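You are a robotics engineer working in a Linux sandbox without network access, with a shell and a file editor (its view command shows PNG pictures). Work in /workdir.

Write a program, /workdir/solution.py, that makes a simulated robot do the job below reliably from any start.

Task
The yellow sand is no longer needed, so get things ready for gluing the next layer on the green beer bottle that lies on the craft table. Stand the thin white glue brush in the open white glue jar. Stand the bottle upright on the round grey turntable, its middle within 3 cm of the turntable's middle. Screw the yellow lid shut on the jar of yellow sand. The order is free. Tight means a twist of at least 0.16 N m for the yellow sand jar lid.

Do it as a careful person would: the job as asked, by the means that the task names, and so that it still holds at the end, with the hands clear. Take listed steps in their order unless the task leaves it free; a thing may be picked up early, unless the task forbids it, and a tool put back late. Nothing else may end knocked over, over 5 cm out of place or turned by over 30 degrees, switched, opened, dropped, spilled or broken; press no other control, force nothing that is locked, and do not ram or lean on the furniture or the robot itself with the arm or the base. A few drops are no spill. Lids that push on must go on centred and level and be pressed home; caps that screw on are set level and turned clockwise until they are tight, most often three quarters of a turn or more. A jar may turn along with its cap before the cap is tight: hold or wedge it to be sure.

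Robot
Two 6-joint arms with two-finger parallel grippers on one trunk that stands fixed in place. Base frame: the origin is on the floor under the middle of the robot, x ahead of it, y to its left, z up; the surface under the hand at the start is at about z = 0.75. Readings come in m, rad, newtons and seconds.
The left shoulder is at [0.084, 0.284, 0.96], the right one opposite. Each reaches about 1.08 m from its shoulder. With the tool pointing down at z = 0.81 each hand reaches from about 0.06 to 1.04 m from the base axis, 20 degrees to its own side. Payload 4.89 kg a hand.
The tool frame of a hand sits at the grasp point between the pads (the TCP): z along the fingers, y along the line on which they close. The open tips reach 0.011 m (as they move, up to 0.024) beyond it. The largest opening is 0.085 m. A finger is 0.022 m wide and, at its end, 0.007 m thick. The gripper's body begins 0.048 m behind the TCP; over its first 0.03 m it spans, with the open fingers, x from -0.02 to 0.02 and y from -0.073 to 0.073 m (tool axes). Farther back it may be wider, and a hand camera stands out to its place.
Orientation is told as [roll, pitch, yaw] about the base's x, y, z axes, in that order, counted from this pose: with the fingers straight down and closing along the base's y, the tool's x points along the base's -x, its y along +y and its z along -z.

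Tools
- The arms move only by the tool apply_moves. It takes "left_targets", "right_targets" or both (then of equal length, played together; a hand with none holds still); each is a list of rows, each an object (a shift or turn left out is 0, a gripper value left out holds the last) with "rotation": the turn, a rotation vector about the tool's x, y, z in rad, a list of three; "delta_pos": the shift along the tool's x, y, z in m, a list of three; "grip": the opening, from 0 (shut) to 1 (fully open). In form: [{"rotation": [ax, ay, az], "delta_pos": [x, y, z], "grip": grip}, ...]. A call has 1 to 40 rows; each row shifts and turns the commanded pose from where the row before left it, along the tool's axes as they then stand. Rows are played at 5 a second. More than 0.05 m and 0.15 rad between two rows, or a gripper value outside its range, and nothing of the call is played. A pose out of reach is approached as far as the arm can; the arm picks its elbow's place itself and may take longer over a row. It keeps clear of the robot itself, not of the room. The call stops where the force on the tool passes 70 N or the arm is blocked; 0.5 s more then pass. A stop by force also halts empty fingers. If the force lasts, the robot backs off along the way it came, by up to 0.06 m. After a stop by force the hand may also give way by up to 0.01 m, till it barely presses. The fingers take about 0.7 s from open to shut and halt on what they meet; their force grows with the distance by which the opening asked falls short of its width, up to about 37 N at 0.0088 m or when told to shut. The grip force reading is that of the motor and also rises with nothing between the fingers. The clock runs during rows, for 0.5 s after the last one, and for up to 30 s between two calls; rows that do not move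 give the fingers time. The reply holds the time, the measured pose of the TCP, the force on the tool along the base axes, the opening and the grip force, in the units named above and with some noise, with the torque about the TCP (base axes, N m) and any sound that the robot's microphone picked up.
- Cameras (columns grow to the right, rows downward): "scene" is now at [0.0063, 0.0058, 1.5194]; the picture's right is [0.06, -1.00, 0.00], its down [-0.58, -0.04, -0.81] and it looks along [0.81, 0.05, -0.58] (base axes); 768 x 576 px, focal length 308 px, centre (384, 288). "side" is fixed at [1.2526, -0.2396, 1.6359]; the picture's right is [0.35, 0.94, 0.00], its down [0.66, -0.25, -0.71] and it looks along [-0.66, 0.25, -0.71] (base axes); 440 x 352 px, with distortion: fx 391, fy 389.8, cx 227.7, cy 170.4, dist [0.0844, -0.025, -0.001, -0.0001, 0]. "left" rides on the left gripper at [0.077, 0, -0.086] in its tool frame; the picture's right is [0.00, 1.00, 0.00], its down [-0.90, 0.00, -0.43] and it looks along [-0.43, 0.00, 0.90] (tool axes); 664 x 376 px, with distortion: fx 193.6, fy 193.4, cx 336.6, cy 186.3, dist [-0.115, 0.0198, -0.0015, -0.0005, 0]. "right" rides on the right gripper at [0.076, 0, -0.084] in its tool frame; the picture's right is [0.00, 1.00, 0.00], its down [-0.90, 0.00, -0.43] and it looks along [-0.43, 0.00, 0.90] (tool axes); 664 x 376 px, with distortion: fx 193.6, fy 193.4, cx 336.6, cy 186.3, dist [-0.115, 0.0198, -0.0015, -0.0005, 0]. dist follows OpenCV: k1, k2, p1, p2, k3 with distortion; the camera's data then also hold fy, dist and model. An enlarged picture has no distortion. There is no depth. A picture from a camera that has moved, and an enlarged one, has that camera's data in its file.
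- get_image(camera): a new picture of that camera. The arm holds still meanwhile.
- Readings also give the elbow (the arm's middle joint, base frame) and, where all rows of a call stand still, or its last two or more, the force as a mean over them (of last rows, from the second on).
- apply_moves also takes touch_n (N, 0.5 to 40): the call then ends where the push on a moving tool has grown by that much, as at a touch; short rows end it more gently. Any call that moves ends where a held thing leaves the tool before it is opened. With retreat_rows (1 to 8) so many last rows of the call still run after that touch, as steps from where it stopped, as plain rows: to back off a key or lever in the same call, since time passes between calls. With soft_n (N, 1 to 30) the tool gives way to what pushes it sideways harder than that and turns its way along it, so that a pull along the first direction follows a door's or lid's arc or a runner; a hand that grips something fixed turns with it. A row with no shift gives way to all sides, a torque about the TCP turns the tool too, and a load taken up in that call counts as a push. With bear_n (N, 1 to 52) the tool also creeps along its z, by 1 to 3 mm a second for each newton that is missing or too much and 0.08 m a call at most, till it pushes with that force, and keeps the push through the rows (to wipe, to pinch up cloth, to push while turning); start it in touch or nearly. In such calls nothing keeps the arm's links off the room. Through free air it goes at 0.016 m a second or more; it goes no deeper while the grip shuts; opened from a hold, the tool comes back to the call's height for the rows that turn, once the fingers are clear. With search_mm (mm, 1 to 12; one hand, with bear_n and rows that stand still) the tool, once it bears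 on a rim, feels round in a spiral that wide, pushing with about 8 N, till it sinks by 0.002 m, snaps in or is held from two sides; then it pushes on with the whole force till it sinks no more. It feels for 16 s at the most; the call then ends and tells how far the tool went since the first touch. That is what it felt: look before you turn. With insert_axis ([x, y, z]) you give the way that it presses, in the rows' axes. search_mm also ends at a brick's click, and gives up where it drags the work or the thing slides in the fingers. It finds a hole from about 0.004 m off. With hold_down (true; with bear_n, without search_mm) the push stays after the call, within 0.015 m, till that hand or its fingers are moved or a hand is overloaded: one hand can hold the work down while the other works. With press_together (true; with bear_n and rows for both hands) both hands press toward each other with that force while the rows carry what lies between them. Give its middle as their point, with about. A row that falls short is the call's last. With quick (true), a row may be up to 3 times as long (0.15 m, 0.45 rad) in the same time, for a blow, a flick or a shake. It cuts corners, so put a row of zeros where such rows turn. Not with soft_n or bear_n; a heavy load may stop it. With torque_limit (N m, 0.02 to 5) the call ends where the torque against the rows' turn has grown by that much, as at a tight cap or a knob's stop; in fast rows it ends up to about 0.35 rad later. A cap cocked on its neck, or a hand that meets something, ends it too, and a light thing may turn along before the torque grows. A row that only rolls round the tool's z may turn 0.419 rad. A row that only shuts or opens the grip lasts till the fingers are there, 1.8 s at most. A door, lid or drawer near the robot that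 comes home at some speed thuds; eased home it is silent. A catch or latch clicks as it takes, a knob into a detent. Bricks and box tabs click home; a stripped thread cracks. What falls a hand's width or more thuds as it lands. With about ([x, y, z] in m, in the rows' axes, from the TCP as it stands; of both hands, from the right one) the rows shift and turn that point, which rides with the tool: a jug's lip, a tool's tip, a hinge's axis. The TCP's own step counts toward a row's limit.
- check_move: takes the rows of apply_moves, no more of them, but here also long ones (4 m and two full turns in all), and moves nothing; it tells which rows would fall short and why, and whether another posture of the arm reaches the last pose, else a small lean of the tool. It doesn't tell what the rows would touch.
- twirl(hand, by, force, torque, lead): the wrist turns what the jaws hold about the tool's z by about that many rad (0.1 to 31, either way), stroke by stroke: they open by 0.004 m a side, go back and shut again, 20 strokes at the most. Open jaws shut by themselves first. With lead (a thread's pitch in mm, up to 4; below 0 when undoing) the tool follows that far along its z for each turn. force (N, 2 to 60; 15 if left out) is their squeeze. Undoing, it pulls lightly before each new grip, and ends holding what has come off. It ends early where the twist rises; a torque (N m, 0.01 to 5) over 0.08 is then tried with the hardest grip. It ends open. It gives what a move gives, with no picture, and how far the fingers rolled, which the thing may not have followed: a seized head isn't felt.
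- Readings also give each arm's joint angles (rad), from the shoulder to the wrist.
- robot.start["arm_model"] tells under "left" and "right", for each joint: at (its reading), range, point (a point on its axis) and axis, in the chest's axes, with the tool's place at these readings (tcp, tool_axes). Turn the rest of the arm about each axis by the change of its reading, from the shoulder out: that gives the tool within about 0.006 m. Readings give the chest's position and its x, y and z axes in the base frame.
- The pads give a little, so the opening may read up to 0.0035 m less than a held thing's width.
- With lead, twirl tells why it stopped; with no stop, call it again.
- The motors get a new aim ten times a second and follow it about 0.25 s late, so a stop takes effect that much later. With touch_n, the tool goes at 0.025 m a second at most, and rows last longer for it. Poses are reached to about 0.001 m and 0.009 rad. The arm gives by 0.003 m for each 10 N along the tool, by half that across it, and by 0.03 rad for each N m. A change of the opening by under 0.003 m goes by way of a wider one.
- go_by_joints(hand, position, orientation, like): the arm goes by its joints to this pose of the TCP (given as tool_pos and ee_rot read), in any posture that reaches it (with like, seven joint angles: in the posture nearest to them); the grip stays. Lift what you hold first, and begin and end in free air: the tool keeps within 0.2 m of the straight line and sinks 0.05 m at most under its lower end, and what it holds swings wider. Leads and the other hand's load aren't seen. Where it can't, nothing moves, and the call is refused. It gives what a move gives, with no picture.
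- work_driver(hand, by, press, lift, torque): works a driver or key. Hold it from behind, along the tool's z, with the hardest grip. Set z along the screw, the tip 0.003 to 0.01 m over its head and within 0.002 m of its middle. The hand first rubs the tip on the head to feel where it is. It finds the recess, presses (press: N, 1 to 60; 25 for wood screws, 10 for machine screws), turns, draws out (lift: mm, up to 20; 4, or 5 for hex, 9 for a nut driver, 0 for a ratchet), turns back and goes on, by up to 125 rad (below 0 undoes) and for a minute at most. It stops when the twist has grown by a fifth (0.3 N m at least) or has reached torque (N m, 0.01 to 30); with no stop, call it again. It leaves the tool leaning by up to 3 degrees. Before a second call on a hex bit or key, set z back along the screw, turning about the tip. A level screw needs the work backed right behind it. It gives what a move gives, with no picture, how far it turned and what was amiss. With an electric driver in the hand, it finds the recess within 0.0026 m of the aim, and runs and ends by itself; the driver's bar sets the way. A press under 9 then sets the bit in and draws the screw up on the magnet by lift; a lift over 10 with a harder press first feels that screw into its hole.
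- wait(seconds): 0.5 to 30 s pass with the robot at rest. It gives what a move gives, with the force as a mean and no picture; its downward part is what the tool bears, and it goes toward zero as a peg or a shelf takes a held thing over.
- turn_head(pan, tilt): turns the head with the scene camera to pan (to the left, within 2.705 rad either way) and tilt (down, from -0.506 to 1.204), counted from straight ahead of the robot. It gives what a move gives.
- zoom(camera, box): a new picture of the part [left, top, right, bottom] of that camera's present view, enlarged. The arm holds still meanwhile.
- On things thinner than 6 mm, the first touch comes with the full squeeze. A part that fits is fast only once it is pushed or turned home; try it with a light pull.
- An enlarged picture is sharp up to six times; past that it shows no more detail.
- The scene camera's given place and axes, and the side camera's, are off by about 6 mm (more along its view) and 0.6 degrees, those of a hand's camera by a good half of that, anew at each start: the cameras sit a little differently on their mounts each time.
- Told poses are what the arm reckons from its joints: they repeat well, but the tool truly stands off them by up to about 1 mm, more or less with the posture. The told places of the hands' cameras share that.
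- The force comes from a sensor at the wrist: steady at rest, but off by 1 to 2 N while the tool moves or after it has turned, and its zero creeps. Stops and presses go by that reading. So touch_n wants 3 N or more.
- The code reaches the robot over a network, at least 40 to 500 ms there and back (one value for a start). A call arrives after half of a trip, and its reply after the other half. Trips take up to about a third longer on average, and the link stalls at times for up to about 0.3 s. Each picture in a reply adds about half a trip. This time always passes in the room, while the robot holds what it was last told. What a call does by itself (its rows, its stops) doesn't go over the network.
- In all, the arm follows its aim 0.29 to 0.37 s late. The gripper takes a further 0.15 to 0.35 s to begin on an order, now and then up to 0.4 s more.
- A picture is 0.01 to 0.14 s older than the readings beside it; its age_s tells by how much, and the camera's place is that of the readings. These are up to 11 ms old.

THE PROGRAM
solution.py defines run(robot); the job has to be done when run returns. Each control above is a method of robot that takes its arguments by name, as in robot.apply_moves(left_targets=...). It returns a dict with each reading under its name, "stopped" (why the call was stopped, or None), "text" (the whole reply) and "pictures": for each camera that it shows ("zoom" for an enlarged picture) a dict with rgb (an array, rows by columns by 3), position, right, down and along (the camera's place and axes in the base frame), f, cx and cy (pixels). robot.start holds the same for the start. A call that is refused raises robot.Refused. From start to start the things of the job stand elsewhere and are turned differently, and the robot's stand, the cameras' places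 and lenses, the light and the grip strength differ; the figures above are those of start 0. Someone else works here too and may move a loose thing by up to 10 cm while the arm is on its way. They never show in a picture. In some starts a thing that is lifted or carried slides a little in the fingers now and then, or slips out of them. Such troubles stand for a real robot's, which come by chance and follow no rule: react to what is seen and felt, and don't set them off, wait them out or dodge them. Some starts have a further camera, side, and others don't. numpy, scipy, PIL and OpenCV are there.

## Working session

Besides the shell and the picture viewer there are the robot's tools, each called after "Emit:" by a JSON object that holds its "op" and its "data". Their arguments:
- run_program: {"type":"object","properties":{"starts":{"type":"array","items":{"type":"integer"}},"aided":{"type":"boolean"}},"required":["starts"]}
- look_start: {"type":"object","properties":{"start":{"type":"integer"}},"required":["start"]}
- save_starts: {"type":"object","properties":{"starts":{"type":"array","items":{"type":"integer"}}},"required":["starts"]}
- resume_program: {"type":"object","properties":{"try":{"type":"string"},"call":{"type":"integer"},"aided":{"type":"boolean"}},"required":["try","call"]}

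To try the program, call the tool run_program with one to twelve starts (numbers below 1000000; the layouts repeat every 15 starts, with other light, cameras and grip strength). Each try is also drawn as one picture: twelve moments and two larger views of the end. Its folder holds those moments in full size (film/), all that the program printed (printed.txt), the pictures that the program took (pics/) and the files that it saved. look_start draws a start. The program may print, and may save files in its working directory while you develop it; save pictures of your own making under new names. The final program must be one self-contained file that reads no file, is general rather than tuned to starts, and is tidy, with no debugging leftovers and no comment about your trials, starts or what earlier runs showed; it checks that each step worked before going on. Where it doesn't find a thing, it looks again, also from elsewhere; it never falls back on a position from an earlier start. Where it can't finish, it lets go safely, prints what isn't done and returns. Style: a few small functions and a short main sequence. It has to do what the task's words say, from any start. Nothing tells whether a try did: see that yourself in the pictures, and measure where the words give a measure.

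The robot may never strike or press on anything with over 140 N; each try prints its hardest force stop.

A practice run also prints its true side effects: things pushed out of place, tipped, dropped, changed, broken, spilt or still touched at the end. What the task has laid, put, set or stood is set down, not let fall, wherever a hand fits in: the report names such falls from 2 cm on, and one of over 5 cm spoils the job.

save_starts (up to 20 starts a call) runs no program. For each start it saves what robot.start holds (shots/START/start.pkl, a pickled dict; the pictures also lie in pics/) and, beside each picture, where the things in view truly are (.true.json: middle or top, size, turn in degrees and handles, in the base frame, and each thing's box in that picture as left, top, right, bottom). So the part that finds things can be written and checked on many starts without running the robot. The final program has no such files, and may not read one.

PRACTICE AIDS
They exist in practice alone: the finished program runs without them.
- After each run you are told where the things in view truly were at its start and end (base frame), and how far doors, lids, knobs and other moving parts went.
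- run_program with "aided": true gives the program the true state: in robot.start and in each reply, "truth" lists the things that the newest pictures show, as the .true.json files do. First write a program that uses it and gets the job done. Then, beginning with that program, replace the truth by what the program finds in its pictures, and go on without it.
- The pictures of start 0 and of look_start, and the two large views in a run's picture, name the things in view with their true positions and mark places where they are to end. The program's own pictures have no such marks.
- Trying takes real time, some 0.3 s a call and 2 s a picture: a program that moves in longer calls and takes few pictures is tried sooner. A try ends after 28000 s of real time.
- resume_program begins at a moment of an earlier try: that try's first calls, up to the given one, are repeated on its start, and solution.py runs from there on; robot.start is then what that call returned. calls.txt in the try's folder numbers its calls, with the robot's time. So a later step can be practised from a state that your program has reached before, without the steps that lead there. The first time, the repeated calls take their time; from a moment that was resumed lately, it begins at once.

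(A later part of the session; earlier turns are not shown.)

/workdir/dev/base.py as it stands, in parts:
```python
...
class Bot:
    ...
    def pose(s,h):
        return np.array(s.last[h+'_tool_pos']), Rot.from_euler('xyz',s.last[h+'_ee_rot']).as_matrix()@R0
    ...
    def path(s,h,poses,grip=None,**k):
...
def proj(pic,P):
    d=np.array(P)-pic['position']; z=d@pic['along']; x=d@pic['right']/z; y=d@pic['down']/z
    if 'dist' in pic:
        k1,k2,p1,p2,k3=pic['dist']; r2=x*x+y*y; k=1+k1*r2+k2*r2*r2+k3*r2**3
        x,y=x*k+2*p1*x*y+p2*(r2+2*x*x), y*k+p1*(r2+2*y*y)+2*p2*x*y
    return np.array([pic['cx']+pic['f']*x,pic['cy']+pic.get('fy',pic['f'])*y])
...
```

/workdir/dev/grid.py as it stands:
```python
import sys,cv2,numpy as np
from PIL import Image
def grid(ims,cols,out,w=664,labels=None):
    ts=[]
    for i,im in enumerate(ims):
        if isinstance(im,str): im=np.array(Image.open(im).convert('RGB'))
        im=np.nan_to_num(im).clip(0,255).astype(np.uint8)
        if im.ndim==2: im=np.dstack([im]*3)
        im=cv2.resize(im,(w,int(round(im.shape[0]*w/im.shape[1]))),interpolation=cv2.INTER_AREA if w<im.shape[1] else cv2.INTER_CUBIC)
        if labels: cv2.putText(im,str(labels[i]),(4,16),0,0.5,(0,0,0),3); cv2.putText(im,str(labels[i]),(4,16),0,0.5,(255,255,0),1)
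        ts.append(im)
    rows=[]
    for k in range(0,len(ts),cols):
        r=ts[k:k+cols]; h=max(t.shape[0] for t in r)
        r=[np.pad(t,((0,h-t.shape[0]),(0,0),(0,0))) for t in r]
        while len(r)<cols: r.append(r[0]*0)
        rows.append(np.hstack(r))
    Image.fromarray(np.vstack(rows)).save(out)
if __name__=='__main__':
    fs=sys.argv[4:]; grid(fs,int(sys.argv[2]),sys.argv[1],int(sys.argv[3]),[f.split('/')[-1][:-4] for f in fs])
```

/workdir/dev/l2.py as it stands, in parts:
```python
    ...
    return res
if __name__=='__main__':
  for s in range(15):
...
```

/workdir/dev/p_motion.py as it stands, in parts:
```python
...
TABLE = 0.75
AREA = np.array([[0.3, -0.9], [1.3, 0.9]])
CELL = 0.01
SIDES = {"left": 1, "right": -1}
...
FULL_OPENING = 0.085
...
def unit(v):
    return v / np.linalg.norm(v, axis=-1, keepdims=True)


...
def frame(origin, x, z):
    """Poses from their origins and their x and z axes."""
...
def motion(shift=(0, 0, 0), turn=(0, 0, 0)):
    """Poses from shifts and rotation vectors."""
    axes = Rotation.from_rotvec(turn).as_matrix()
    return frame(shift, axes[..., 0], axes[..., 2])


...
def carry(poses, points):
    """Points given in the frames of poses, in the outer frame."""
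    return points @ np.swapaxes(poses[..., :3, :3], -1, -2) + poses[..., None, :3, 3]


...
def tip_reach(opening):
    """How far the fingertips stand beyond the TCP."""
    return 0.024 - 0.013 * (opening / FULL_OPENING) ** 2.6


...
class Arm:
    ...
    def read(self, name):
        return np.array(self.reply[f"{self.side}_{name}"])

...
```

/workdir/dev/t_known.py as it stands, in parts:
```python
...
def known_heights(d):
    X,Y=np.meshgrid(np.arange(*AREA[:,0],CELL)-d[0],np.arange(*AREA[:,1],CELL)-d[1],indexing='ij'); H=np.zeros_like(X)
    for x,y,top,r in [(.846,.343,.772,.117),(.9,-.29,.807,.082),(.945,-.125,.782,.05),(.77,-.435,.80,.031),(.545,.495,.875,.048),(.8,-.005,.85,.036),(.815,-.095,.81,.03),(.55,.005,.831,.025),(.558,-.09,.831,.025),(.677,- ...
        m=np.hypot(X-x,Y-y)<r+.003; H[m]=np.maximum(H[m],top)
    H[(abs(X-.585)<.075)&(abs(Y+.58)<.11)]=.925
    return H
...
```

View /workdir/out/a.png

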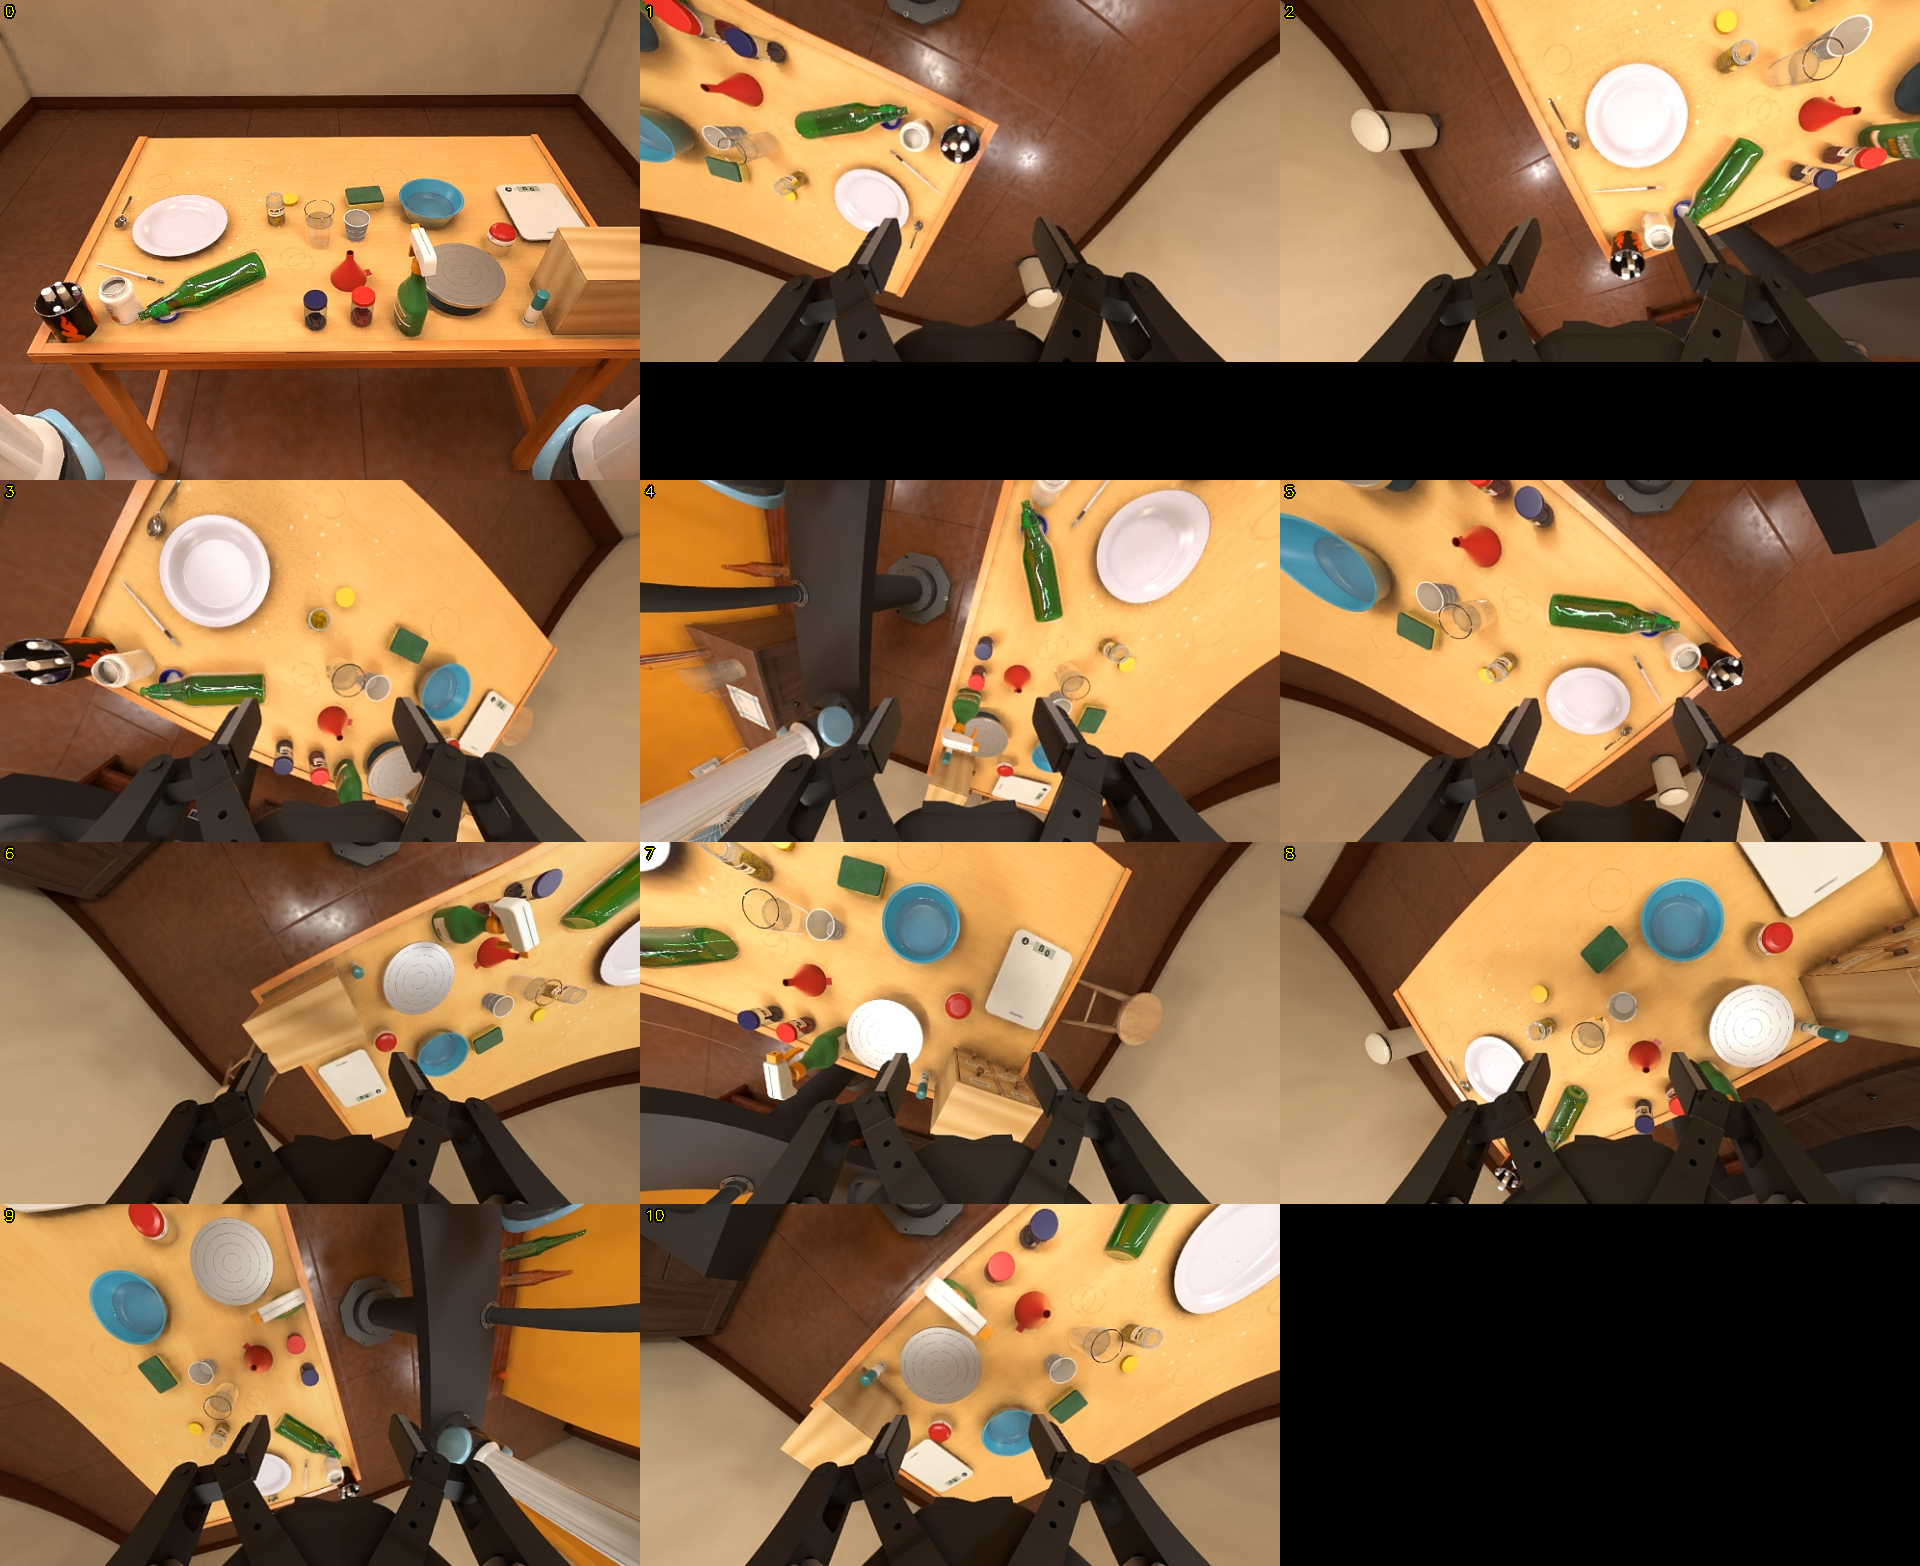

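```bash
cd /workdir; cat > dev/v2.py <<'E'
import pickle,sys; sys.path.insert(0,'dev')
from grid import grid
ims=[];lab=[]
for s in (16,27):
    P=pickle.load(open(f'runs/016_start{s}/pics.pkl','rb'))
    print([(i,p['tag']) for i,p in enumerate(P)])
    for i,p in enumerate(P):
        if p['tag'] in('glance','screwed','checked') or i in (1,): continue
        ims.append(p['rgb']); lab.append(f"{s} {i} {p['tag']} {p['cam']}")
print(P[3]['truth'])
grid(ims,4,'out/a.png',480,lab)
E
python dev/v2.py
```

```text
[(0, 'fingers'), (1, 'fingers'), (2, 'glance'), (3, 'inspect lid'), (4, 'inspect lid'), (5, 'inspect sand jar'), (6, 'inspect sand jar'), (7, 'inspect sand jar'), (8, 'screw'), (9, 'screwed'), (10, 'checked'), (11, 'inspect bottle'), (12, 'inspect bottle'), (13, 'inspect turntable')]
[(0, 'fingers'), (1, 'fingers'), (2, 'glance'), (3, 'inspect lid'), (4, 'inspect lid'), (5, 'inspect sand jar'), (6, 'inspect sand jar'), (7, 'inspect sand jar'), (8, 'screw'), (9, 'screwed'), (10, 'checked'), (11, 'inspect bottle'), (12, 'inspect bottle'), (13, 'inspect turntable')]
{'glue brush': {'name': 'glue brush', 'centre': [0.674, 0.378, 0.754], 'size': [0.183, 0.008, 0.008], 'yaw': 180.0, 'tilt': 1, 'foot_top_z': [0.748, 0.76]}, 'glue jar': {'name': 'glue jar', 'centre': [0.528, 0.303, 0.797], 'size': [0.067, 0.067, 0.094], 'yaw': 90.0, 'tilt': 0, 'foot_top_z': [0.75, 0.843]}, 'beer bottle': {'name': 'beer bottle', 'centre': [0.564, 0.14, 0.787], 'size': [0.077, 0.077, 0.278], 'yaw': -148.0, 'tilt': 90, 'foot_top_z': [0.742, 0.833]}, 'banding wheel': {'name': 'banding wheel', 'top': [0.585, -0.405, 0.812], 'size': [0.124, 0.124], 'yaw': 90.0}, 'yellow sand jar': {'name': 'yellow sand jar', 'centre': [0.735, -0.018, 0.789], 'size': [0.047, 0.047, 0.078], 'yaw': 70.0, 'tilt': 0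, 'foot_top_z': [0.75, 0.828]}, 'yellow sand jar lid': {'name': 'yellow sand jar lid', 'centre': [0.905, -0.025, 0.755], 'size': [0.048, 0.047, 0.011], 'yaw': 90.0, 'tilt': 0, 'foot_top_z': [0.75, 0.761]}}
```

View /workdir/out/a.png

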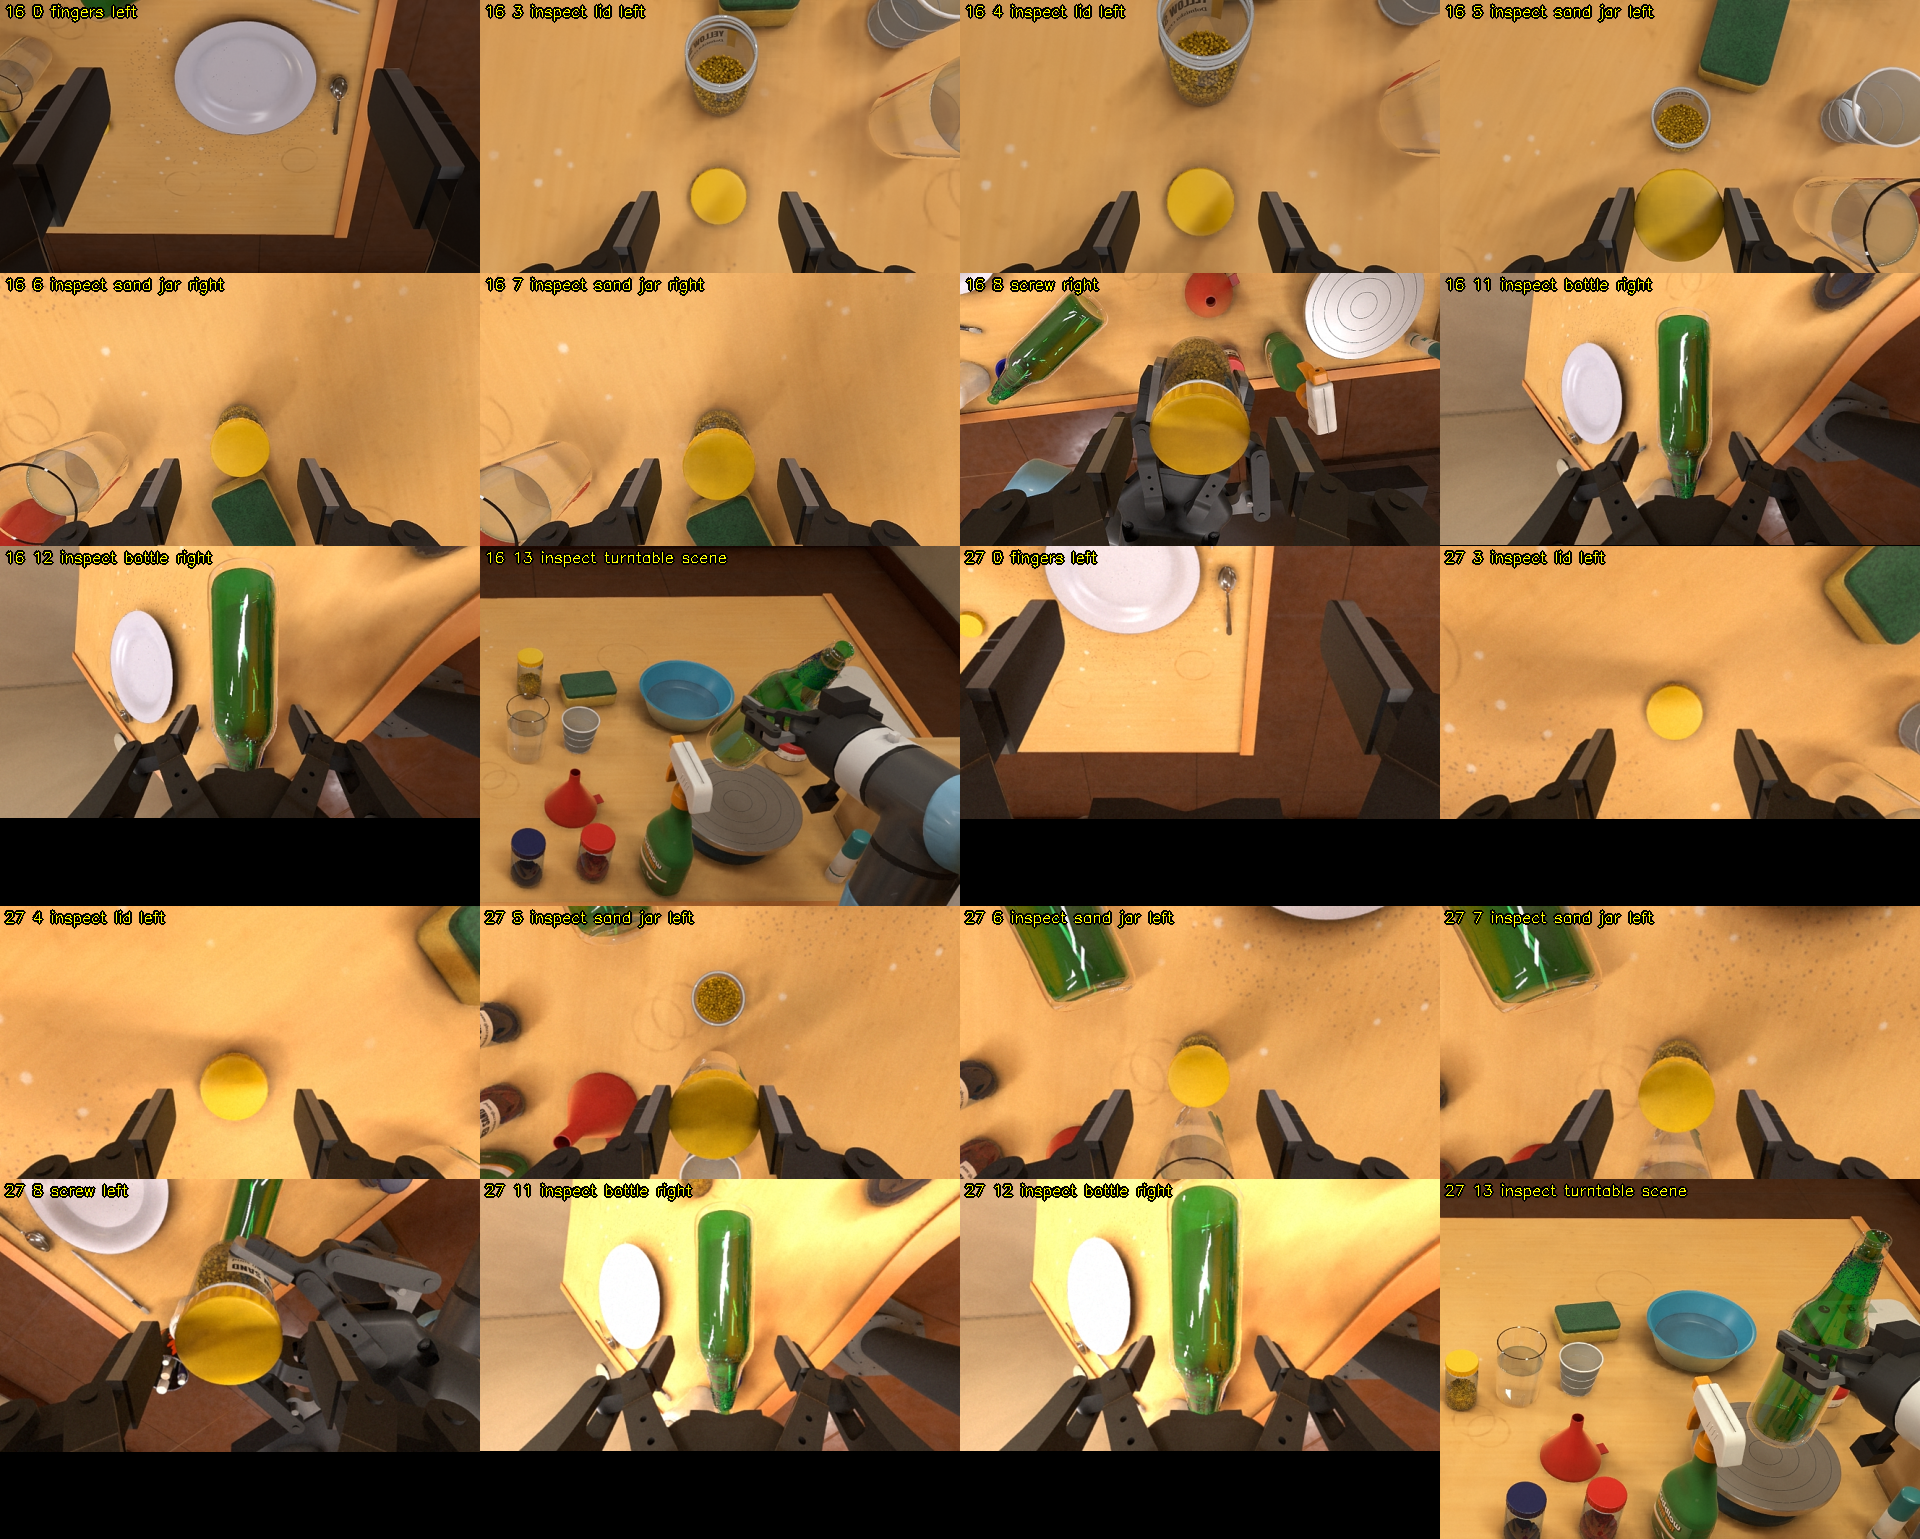

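```bash
cd /workdir; cat > dev/p_view.py <<'E'


# ---------------------------------------------------------------- pictures

def ramp(values, low, high):
    return np.clip((values - low) / (high - low), 0, 1)


def plane(height, cell, area=AREA):
    """A grid of points on a level plane."""
    x, y = np.meshgrid(*(np.arange(low, high, cell) for low, high in np.transpose(area)), indexing="ij")
    return np.stack([x, y, np.full_like(x, height)], -1)


class View:
    """A picture with its camera's pose (x to the right, y down, z ahead) and lens."""

    def __init__(self, picture, mount=np.eye(4)):
        self.rgb = picture["rgb"].astype(np.float32)
        self.pose = frame(picture["position"], unit(picture["right"]), unit(picture["along"])) @ mount
        self.focal = np.array([picture["f"], picture.get("fy", picture["f"])])
        self.centre = np.array([picture["cx"], picture["cy"]]) - 0.5
        self.dist = picture.get("dist", np.zeros(5))

    def project(self, points):
        """Pixels (column, row) of points; far outside the picture for points out of its field."""
        x, y, z = np.moveaxis((points - self.pose[:3, 3]) @ self.pose[:3, :3], -1, 0)
        depth = np.maximum(z, 1e-6)
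        x, y = x / depth, y / depth
        r2, (k1, k2, p1, p2, k3) = np.minimum(x * x + y * y, 6.0), self.dist
        scale = 1 + r2 * (k1 + r2 * (k2 + r2 * k3))
        bent = np.stack([x * scale + 2 * p1 * x * y + p2 * (r2 + 2 * x * x),
                         y * scale + 2 * p2 * x * y + p1 * (r2 + 2 * y * y)], -1)
        return np.where((r2 < 6.0)[..., None], bent * self.focal + self.centre, -1e4)

    def sample(self, image, points):
        """The values of an image of this view at points in space, NaN outside it."""
        pixels = self.project(points).astype(np.float32).reshape(len(points), -1, 2)
        values = cv2.remap(image.astype(np.float32), pixels, None, cv2.INTER_LINEAR, borderValue=(np.nan,) * 4)
        return values.reshape(points.shape[:-1] + image.shape[2:])


def finger_edges():
    """Points (tool frame) on the outline of the open fingers as the hand's camera sees it, and the ways outward."""
    half, tip = FULL_OPENING / 2, tip_reach(FULL_OPENING)
    edges = [((-0.008, half, tip), (0.008, half, tip), (0, 0, 1)),
             ((0.011, half + 0.002, tip), (0.011, half + 0.005, tip), (0, 0, 1)),
             ((-0.011, half, -0.022), (-0.011, half, 0.007), (-1, 0, 0)),
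             ((0.011, half + 0.007, 0.002), (0.011, half + 0.007, 0.008), (0, 1, 0))]
    points = np.concatenate([np.linspace(a, b, 8) * (1, sign, 1) for a, b, _ in edges for sign in (-1, 1)])
    return points, np.repeat([np.multiply(way, (1, sign, 1)) for *_, way in edges for sign in (-1, 1)], 8, 0)


def mount_error(views, tool):
    """The camera's shift on its mount, from where the dark fingers show in views of which the last is at this tool pose."""
    view, bright = views[-1], np.max([view.rgb.max(-1) for view in views], 0)
    points, ways = finger_edges()
    points, ways, shift = carry(tool, points), ways @ tool[:3, :3].T, np.zeros(3)
    for step in (0.003, 0.0015, 0.0007, 0.0003, 0.0001):
        shifts = shift + step * np.array(list(product(range(-5, 6), repeat=3)))
        inner, outer = (view.sample(bright, points + sign * max(step, 0.0008) * ways - shifts[:, None]) for sign in (-1, 1))
        shift = shifts[np.argmax(np.nan_to_num(outer - inner).mean(-1))]
    return motion(shift @ view.pose[:3, :3])
E
cat > dev/s_common.py <<'E'
import pickle,sys,json,glob,time
sys.path.insert(0,'/workdir/dev')
from grid import grid
for f in ('p_motion','p_plan','p_view'): exec(open(f'/workdir/dev/{f}.py').read())
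exec(open('/workdir/dev/t_known.py').read())
E
cat > dev/s1.py <<'E'
exec(open('/workdir/dev/s_common.py').read())
ims=[];lab=[]
for s in (0,7,9,10,11,13):
    pics,truth=pickle.load(open(f'runs/008_start{s}/survey.pkl','rb'))
    for side in SIDES:
        P=[p for p in pics if p['cam']==side]; V=[View(p) for p in P]
        t=time.time(); M=mount_error(V,P[-1]['tool']); print(s,side,M[:3,3]*1000,round(time.time()-t,2), np.linalg.inv(P[-1]['tool'])[:3]@V[-1].pose[:,3], np.linalg.inv(P[0]['tool'])[:3]@V[0].pose[:,3])
        v=View(P[-1],M); b=np.max([x.rgb for x in V],0); K=4
        im=cv2.resize(b[200:310,220:450],None,fx=K,fy=K,interpolation=cv2.INTER_CUBIC).clip(0,255).astype(np.uint8)
        for u in v.project(carry(P[-1]['tool'],finger_edges()[0])): cv2.circle(im,tuple(((u-[220,200]+.5)*K-.5).round().astype(int).tolist()),1,(255,0,0),-1)
        ims.append(im); lab.append(f'{s} {side}')
grid(ims[:6],2,'out/a.png',920,lab)
E
python dev/s1.py
```

```text
0 left [-2.039 -3.34   5.831] 0.2 [ 0.078  0.    -0.086] [ 0.078  0.001 -0.086]
0 right [-4.568 -1.771 -9.169] 0.17 [ 0.076  0.001 -0.085] [ 0.076  0.001 -0.085]
7 left [ 1.568  1.464 -1.299] 0.16 [ 0.077  0.    -0.085] [ 0.077  0.    -0.086]
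7 right [4.115 0.057 6.78 ] 0.15 [ 0.077  0.001 -0.087] [ 0.077  0.001 -0.087]
9 left [-1.53   1.807 -4.567] 0.15 [ 0.077  0.001 -0.086] [ 0.077  0.001 -0.086]
9 right [-1.83  -6.28   2.561] 0.16 [ 0.076  0.001 -0.088] [ 0.076  0.001 -0.087]
10 left [ 1.805  0.638 -0.588] 0.16 [ 0.077 -0.    -0.086] [ 0.077 -0.001 -0.086]
10 right [ 2.364 -0.115  6.912] 0.16 [ 0.078 -0.001 -0.087] [ 0.078 -0.    -0.088]
11 left [ 4.05  -0.936  0.33 ] 0.16 [ 0.076 -0.001 -0.086] [ 0.076  0.    -0.086]
11 right [ 6.536 -5.211 -3.908] 0.16 [ 0.076 -0.001 -0.087] [ 0.075 -0.001 -0.088]
13 left [-2.749  0.262 -3.072] 0.15 [ 0.076 -0.    -0.086] [ 0.076  0.    -0.086]
13 right [-1.104 -2.997 -2.412] 0.17 [ 0.076 -0.001 -0.087] [ 0.076 -0.001 -0.087]
```

View /workdir/out/a.png

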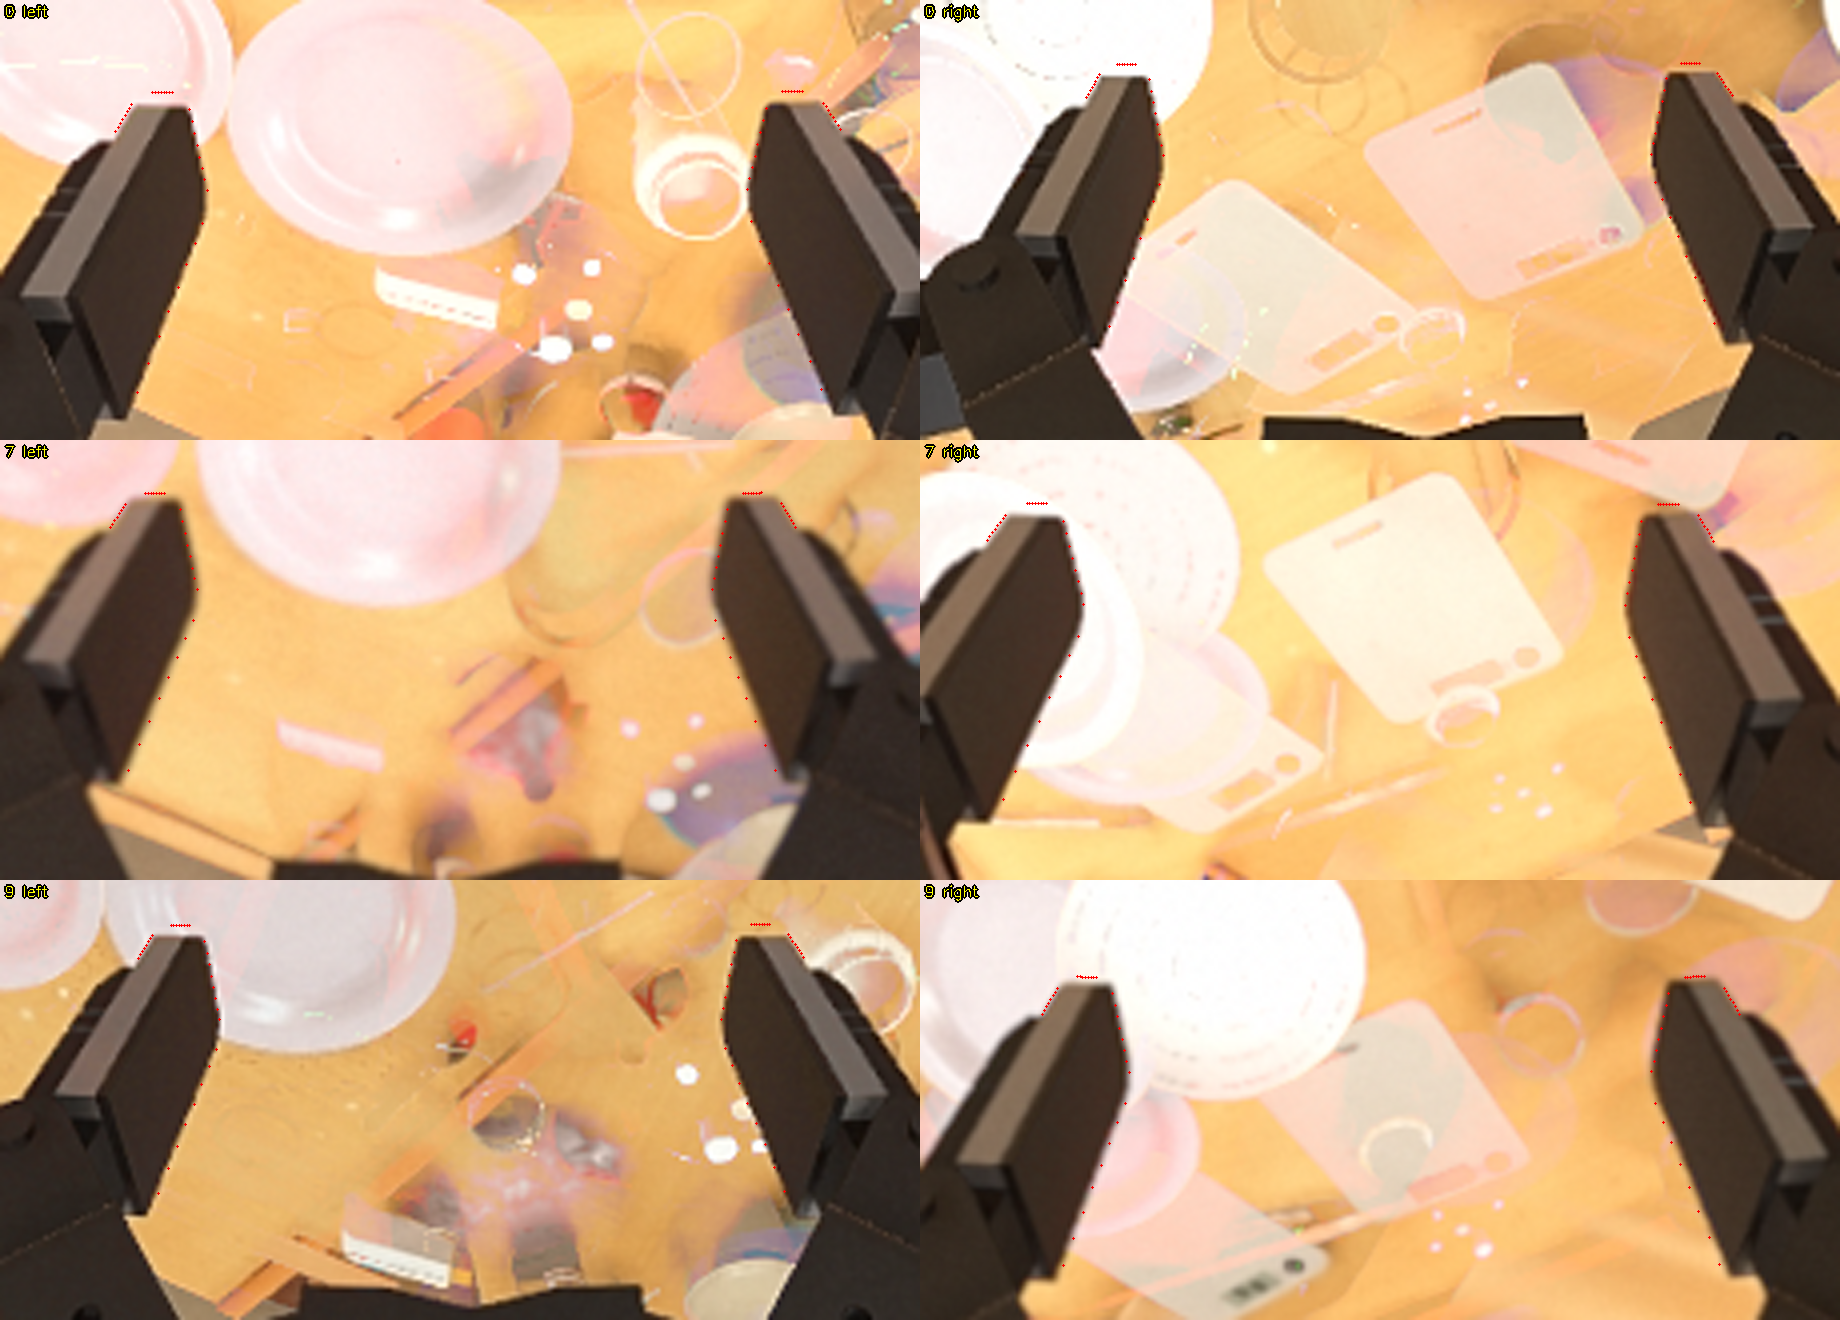

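```bash
cd /workdir; cat >> dev/s_common.py <<'E'
def load_survey(s):
    pics,truth=pickle.load(open(f'/workdir/runs/008_start{s}/survey.pkl','rb')); out=[]
    for side in SIDES:
        P=[p for p in pics if p['cam']==side]; M=mount_error([View(p) for p in P],P[-1]['tool']); out+=[View(p,M) for p in P]
    return out,View(pics[0]),truth
E
cat > dev/s2.py <<'E'
exec(open('/workdir/dev/s_common.py').read())
import warnings; warnings.simplefilter('ignore')
ims=[];lab=[]
for s in (0,7,9,10,11,13):
    V,S,T=load_survey(s)
    if s==0: print(type(T), list(T)[:3])
    G=plane(0.75,0.002,np.array([[0.4,-0.85],[1.2,0.65]]))
    R=np.array([v.sample(v.rgb,G) for v in V]); 
    ims.append(np.nanmedian(R,0)[::-1,::-1]); lab.append(s)
    print(s,[np.nanmedian(r[100:300,200:550].reshape(-1,3),0).round().astype(int).tolist() for r in R])
grid(ims,2,'out/a.png',750,lab)
E
python dev/s2.py
```

```text
<class 'dict'> ['glue brush', 'glue jar', 'beer bottle']
0 [[244, 180, 105], [254, 205, 120], [232, 169, 106], [243, 177, 107], [242, 178, 108], [208, 162, 104], [246, 185, 117], [224, 163, 96], [203, 156, 90], [223, 163, 103]]
7 [[233, 184, 114], [238, 192, 121], [246, 185, 115], [227, 170, 109], [251, 195, 125], [253, 201, 133], [249, 185, 119], [254, 189, 116], [236, 172, 101], [248, 177, 117]]
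9 [[222, 173, 102], [234, 187, 111], [207, 156, 92], [217, 165, 97], [220, 168, 100], [226, 169, 105], [247, 182, 111], [229, 166, 94], [220, 161, 92], [215, 156, 92]]
10 [[211, 159, 90], [202, 153, 88], [203, 149, 86], [181, 134, 78], [214, 160, 93], [209, 156, 98], [214, 156, 96], [217, 156, 92], [211, 153, 88], [212, 151, 95]]
11 [[231, 170, 98], [250, 190, 111], [217, 158, 96], [209, 151, 93], [233, 171, 99], [171, 139, 89], [192, 144, 88], [181, 135, 79], [181, 140, 84], [177, 133, 82]]
13 [[254, 209, 130], [250, 200, 126], [236, 171, 115], [252, 187, 121], [244, 186, 119], [244, 191, 132], [248, 193, 130], [243, 177, 110], [223, 165, 103], [239, 173, 120]]
```

View /workdir/out/a.png

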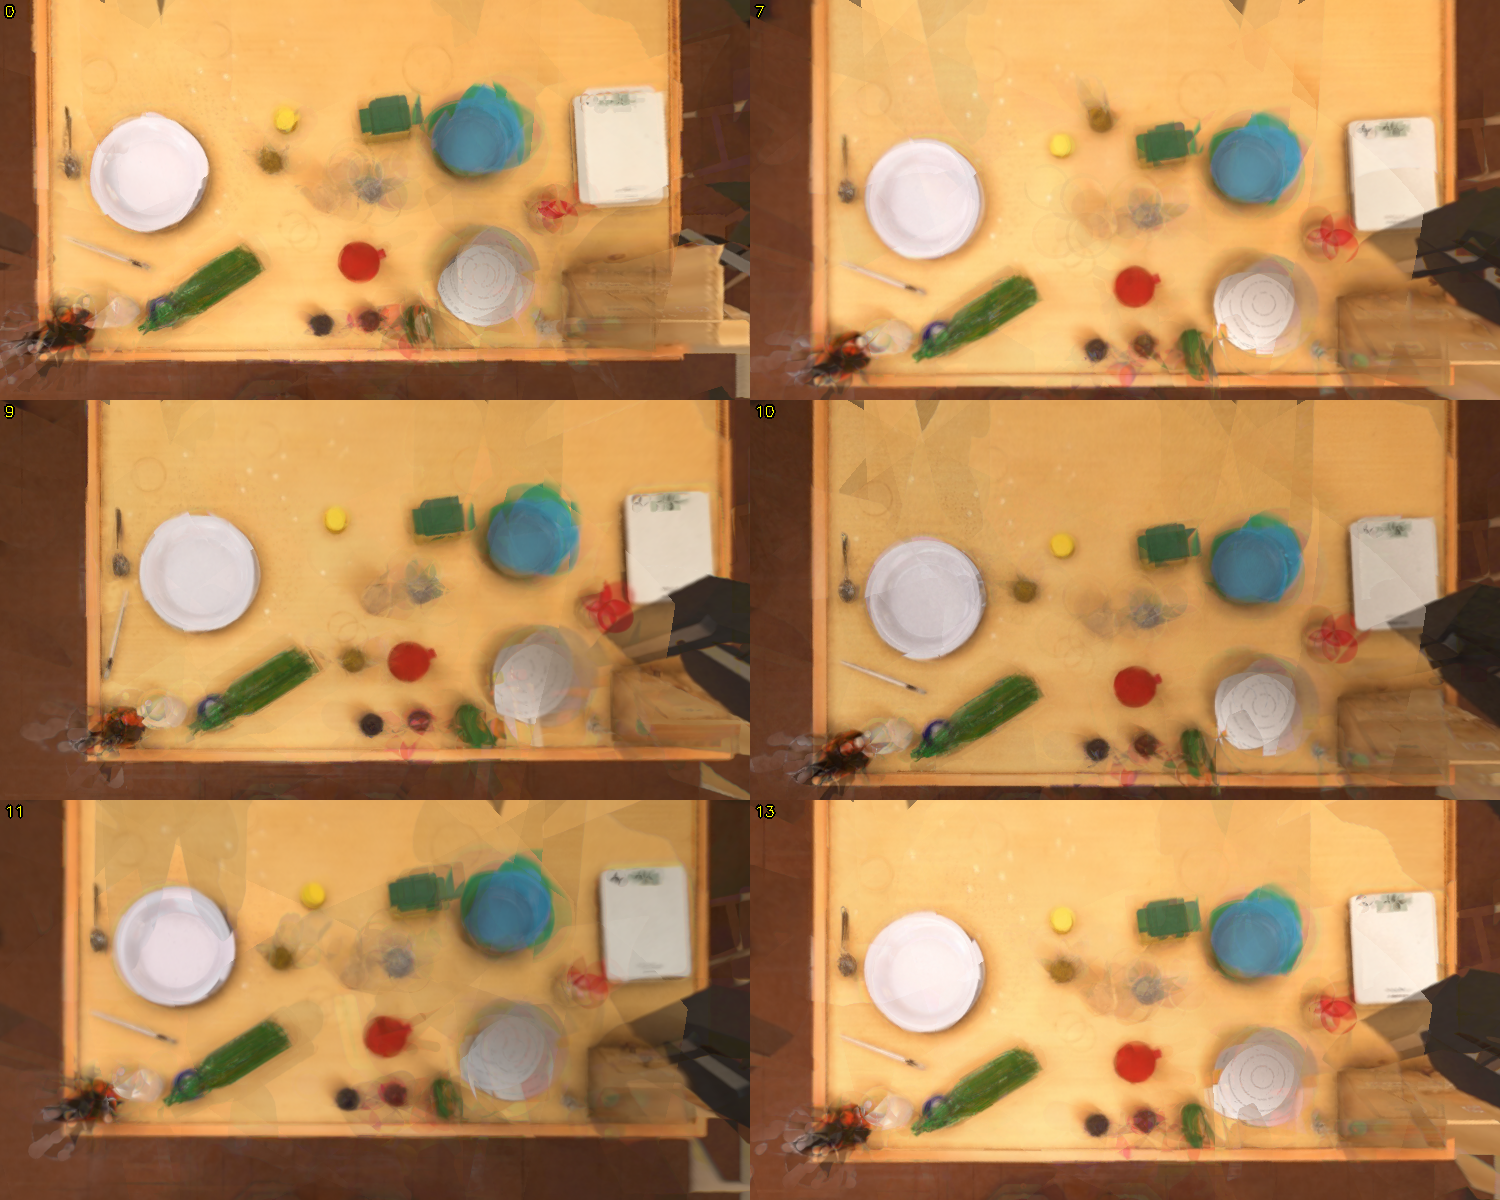

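```bash
cd /workdir; cat > dev/s3.py <<'E'
exec(open('/workdir/dev/s_common.py').read())
import warnings; warnings.simplefilter('ignore')
def edges(v):
    L=np.log(cv2.GaussianBlur(v.rgb,(0,0),0.8)+20)
    g=np.hypot(cv2.Sobel(L,-1,1,0,scale=1/8),cv2.Sobel(L,-1,0,1,scale=1/8)).max(-1)
    return g
def heights(V,thr=0.03,reach=0.006,frac=0.8):
    D=[ndimage.distance_transform_edt(edges(v)<thr)/v.focal[0] for v in V]
    H=np.zeros(plane(0,CELL).shape[:2])
    for z in np.arange(TABLE+0.02,TABLE+0.36,CELL):
        G=plane(z,CELL)
        d=np.array([v.sample(d,G)*((G-v.pose[:3,3])@v.pose[:3,2]) for v,d in zip(V,D)])
        n=np.isfinite(d).sum(0)
        H[((d<reach).sum(0)>=frac*n)&(n>=4)]=z
    return H
if __name__=='__main__':
  ims=[];lab=[]
  col=lambda H: cv2.applyColorMap((ramp(H,0.75,1.05)*255).astype(np.uint8),cv2.COLORMAP_TURBO)[::-1,::-1,::-1].repeat(4,0).repeat(4,1)
  for s in (0,7,11):
    V,S,T=load_survey(s); d=np.array(T['banding wheel']['top'][:2])-[.635,-.305]
    t=time.time(); ims+=[col(known_heights(d)),col(heights(V,frac=0.99)),col(heights(V,frac=0.85))]; print(time.time()-t)
    if s==11: ims+=[(edges(V[k])>0.03)*255 for k in (2,6,7)]
  grid(ims,3,'out/a.png',660)
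E
python dev/s3.py
```

```text
2.5918843746185303
2.4300012588500977
2.2136423587799072
```

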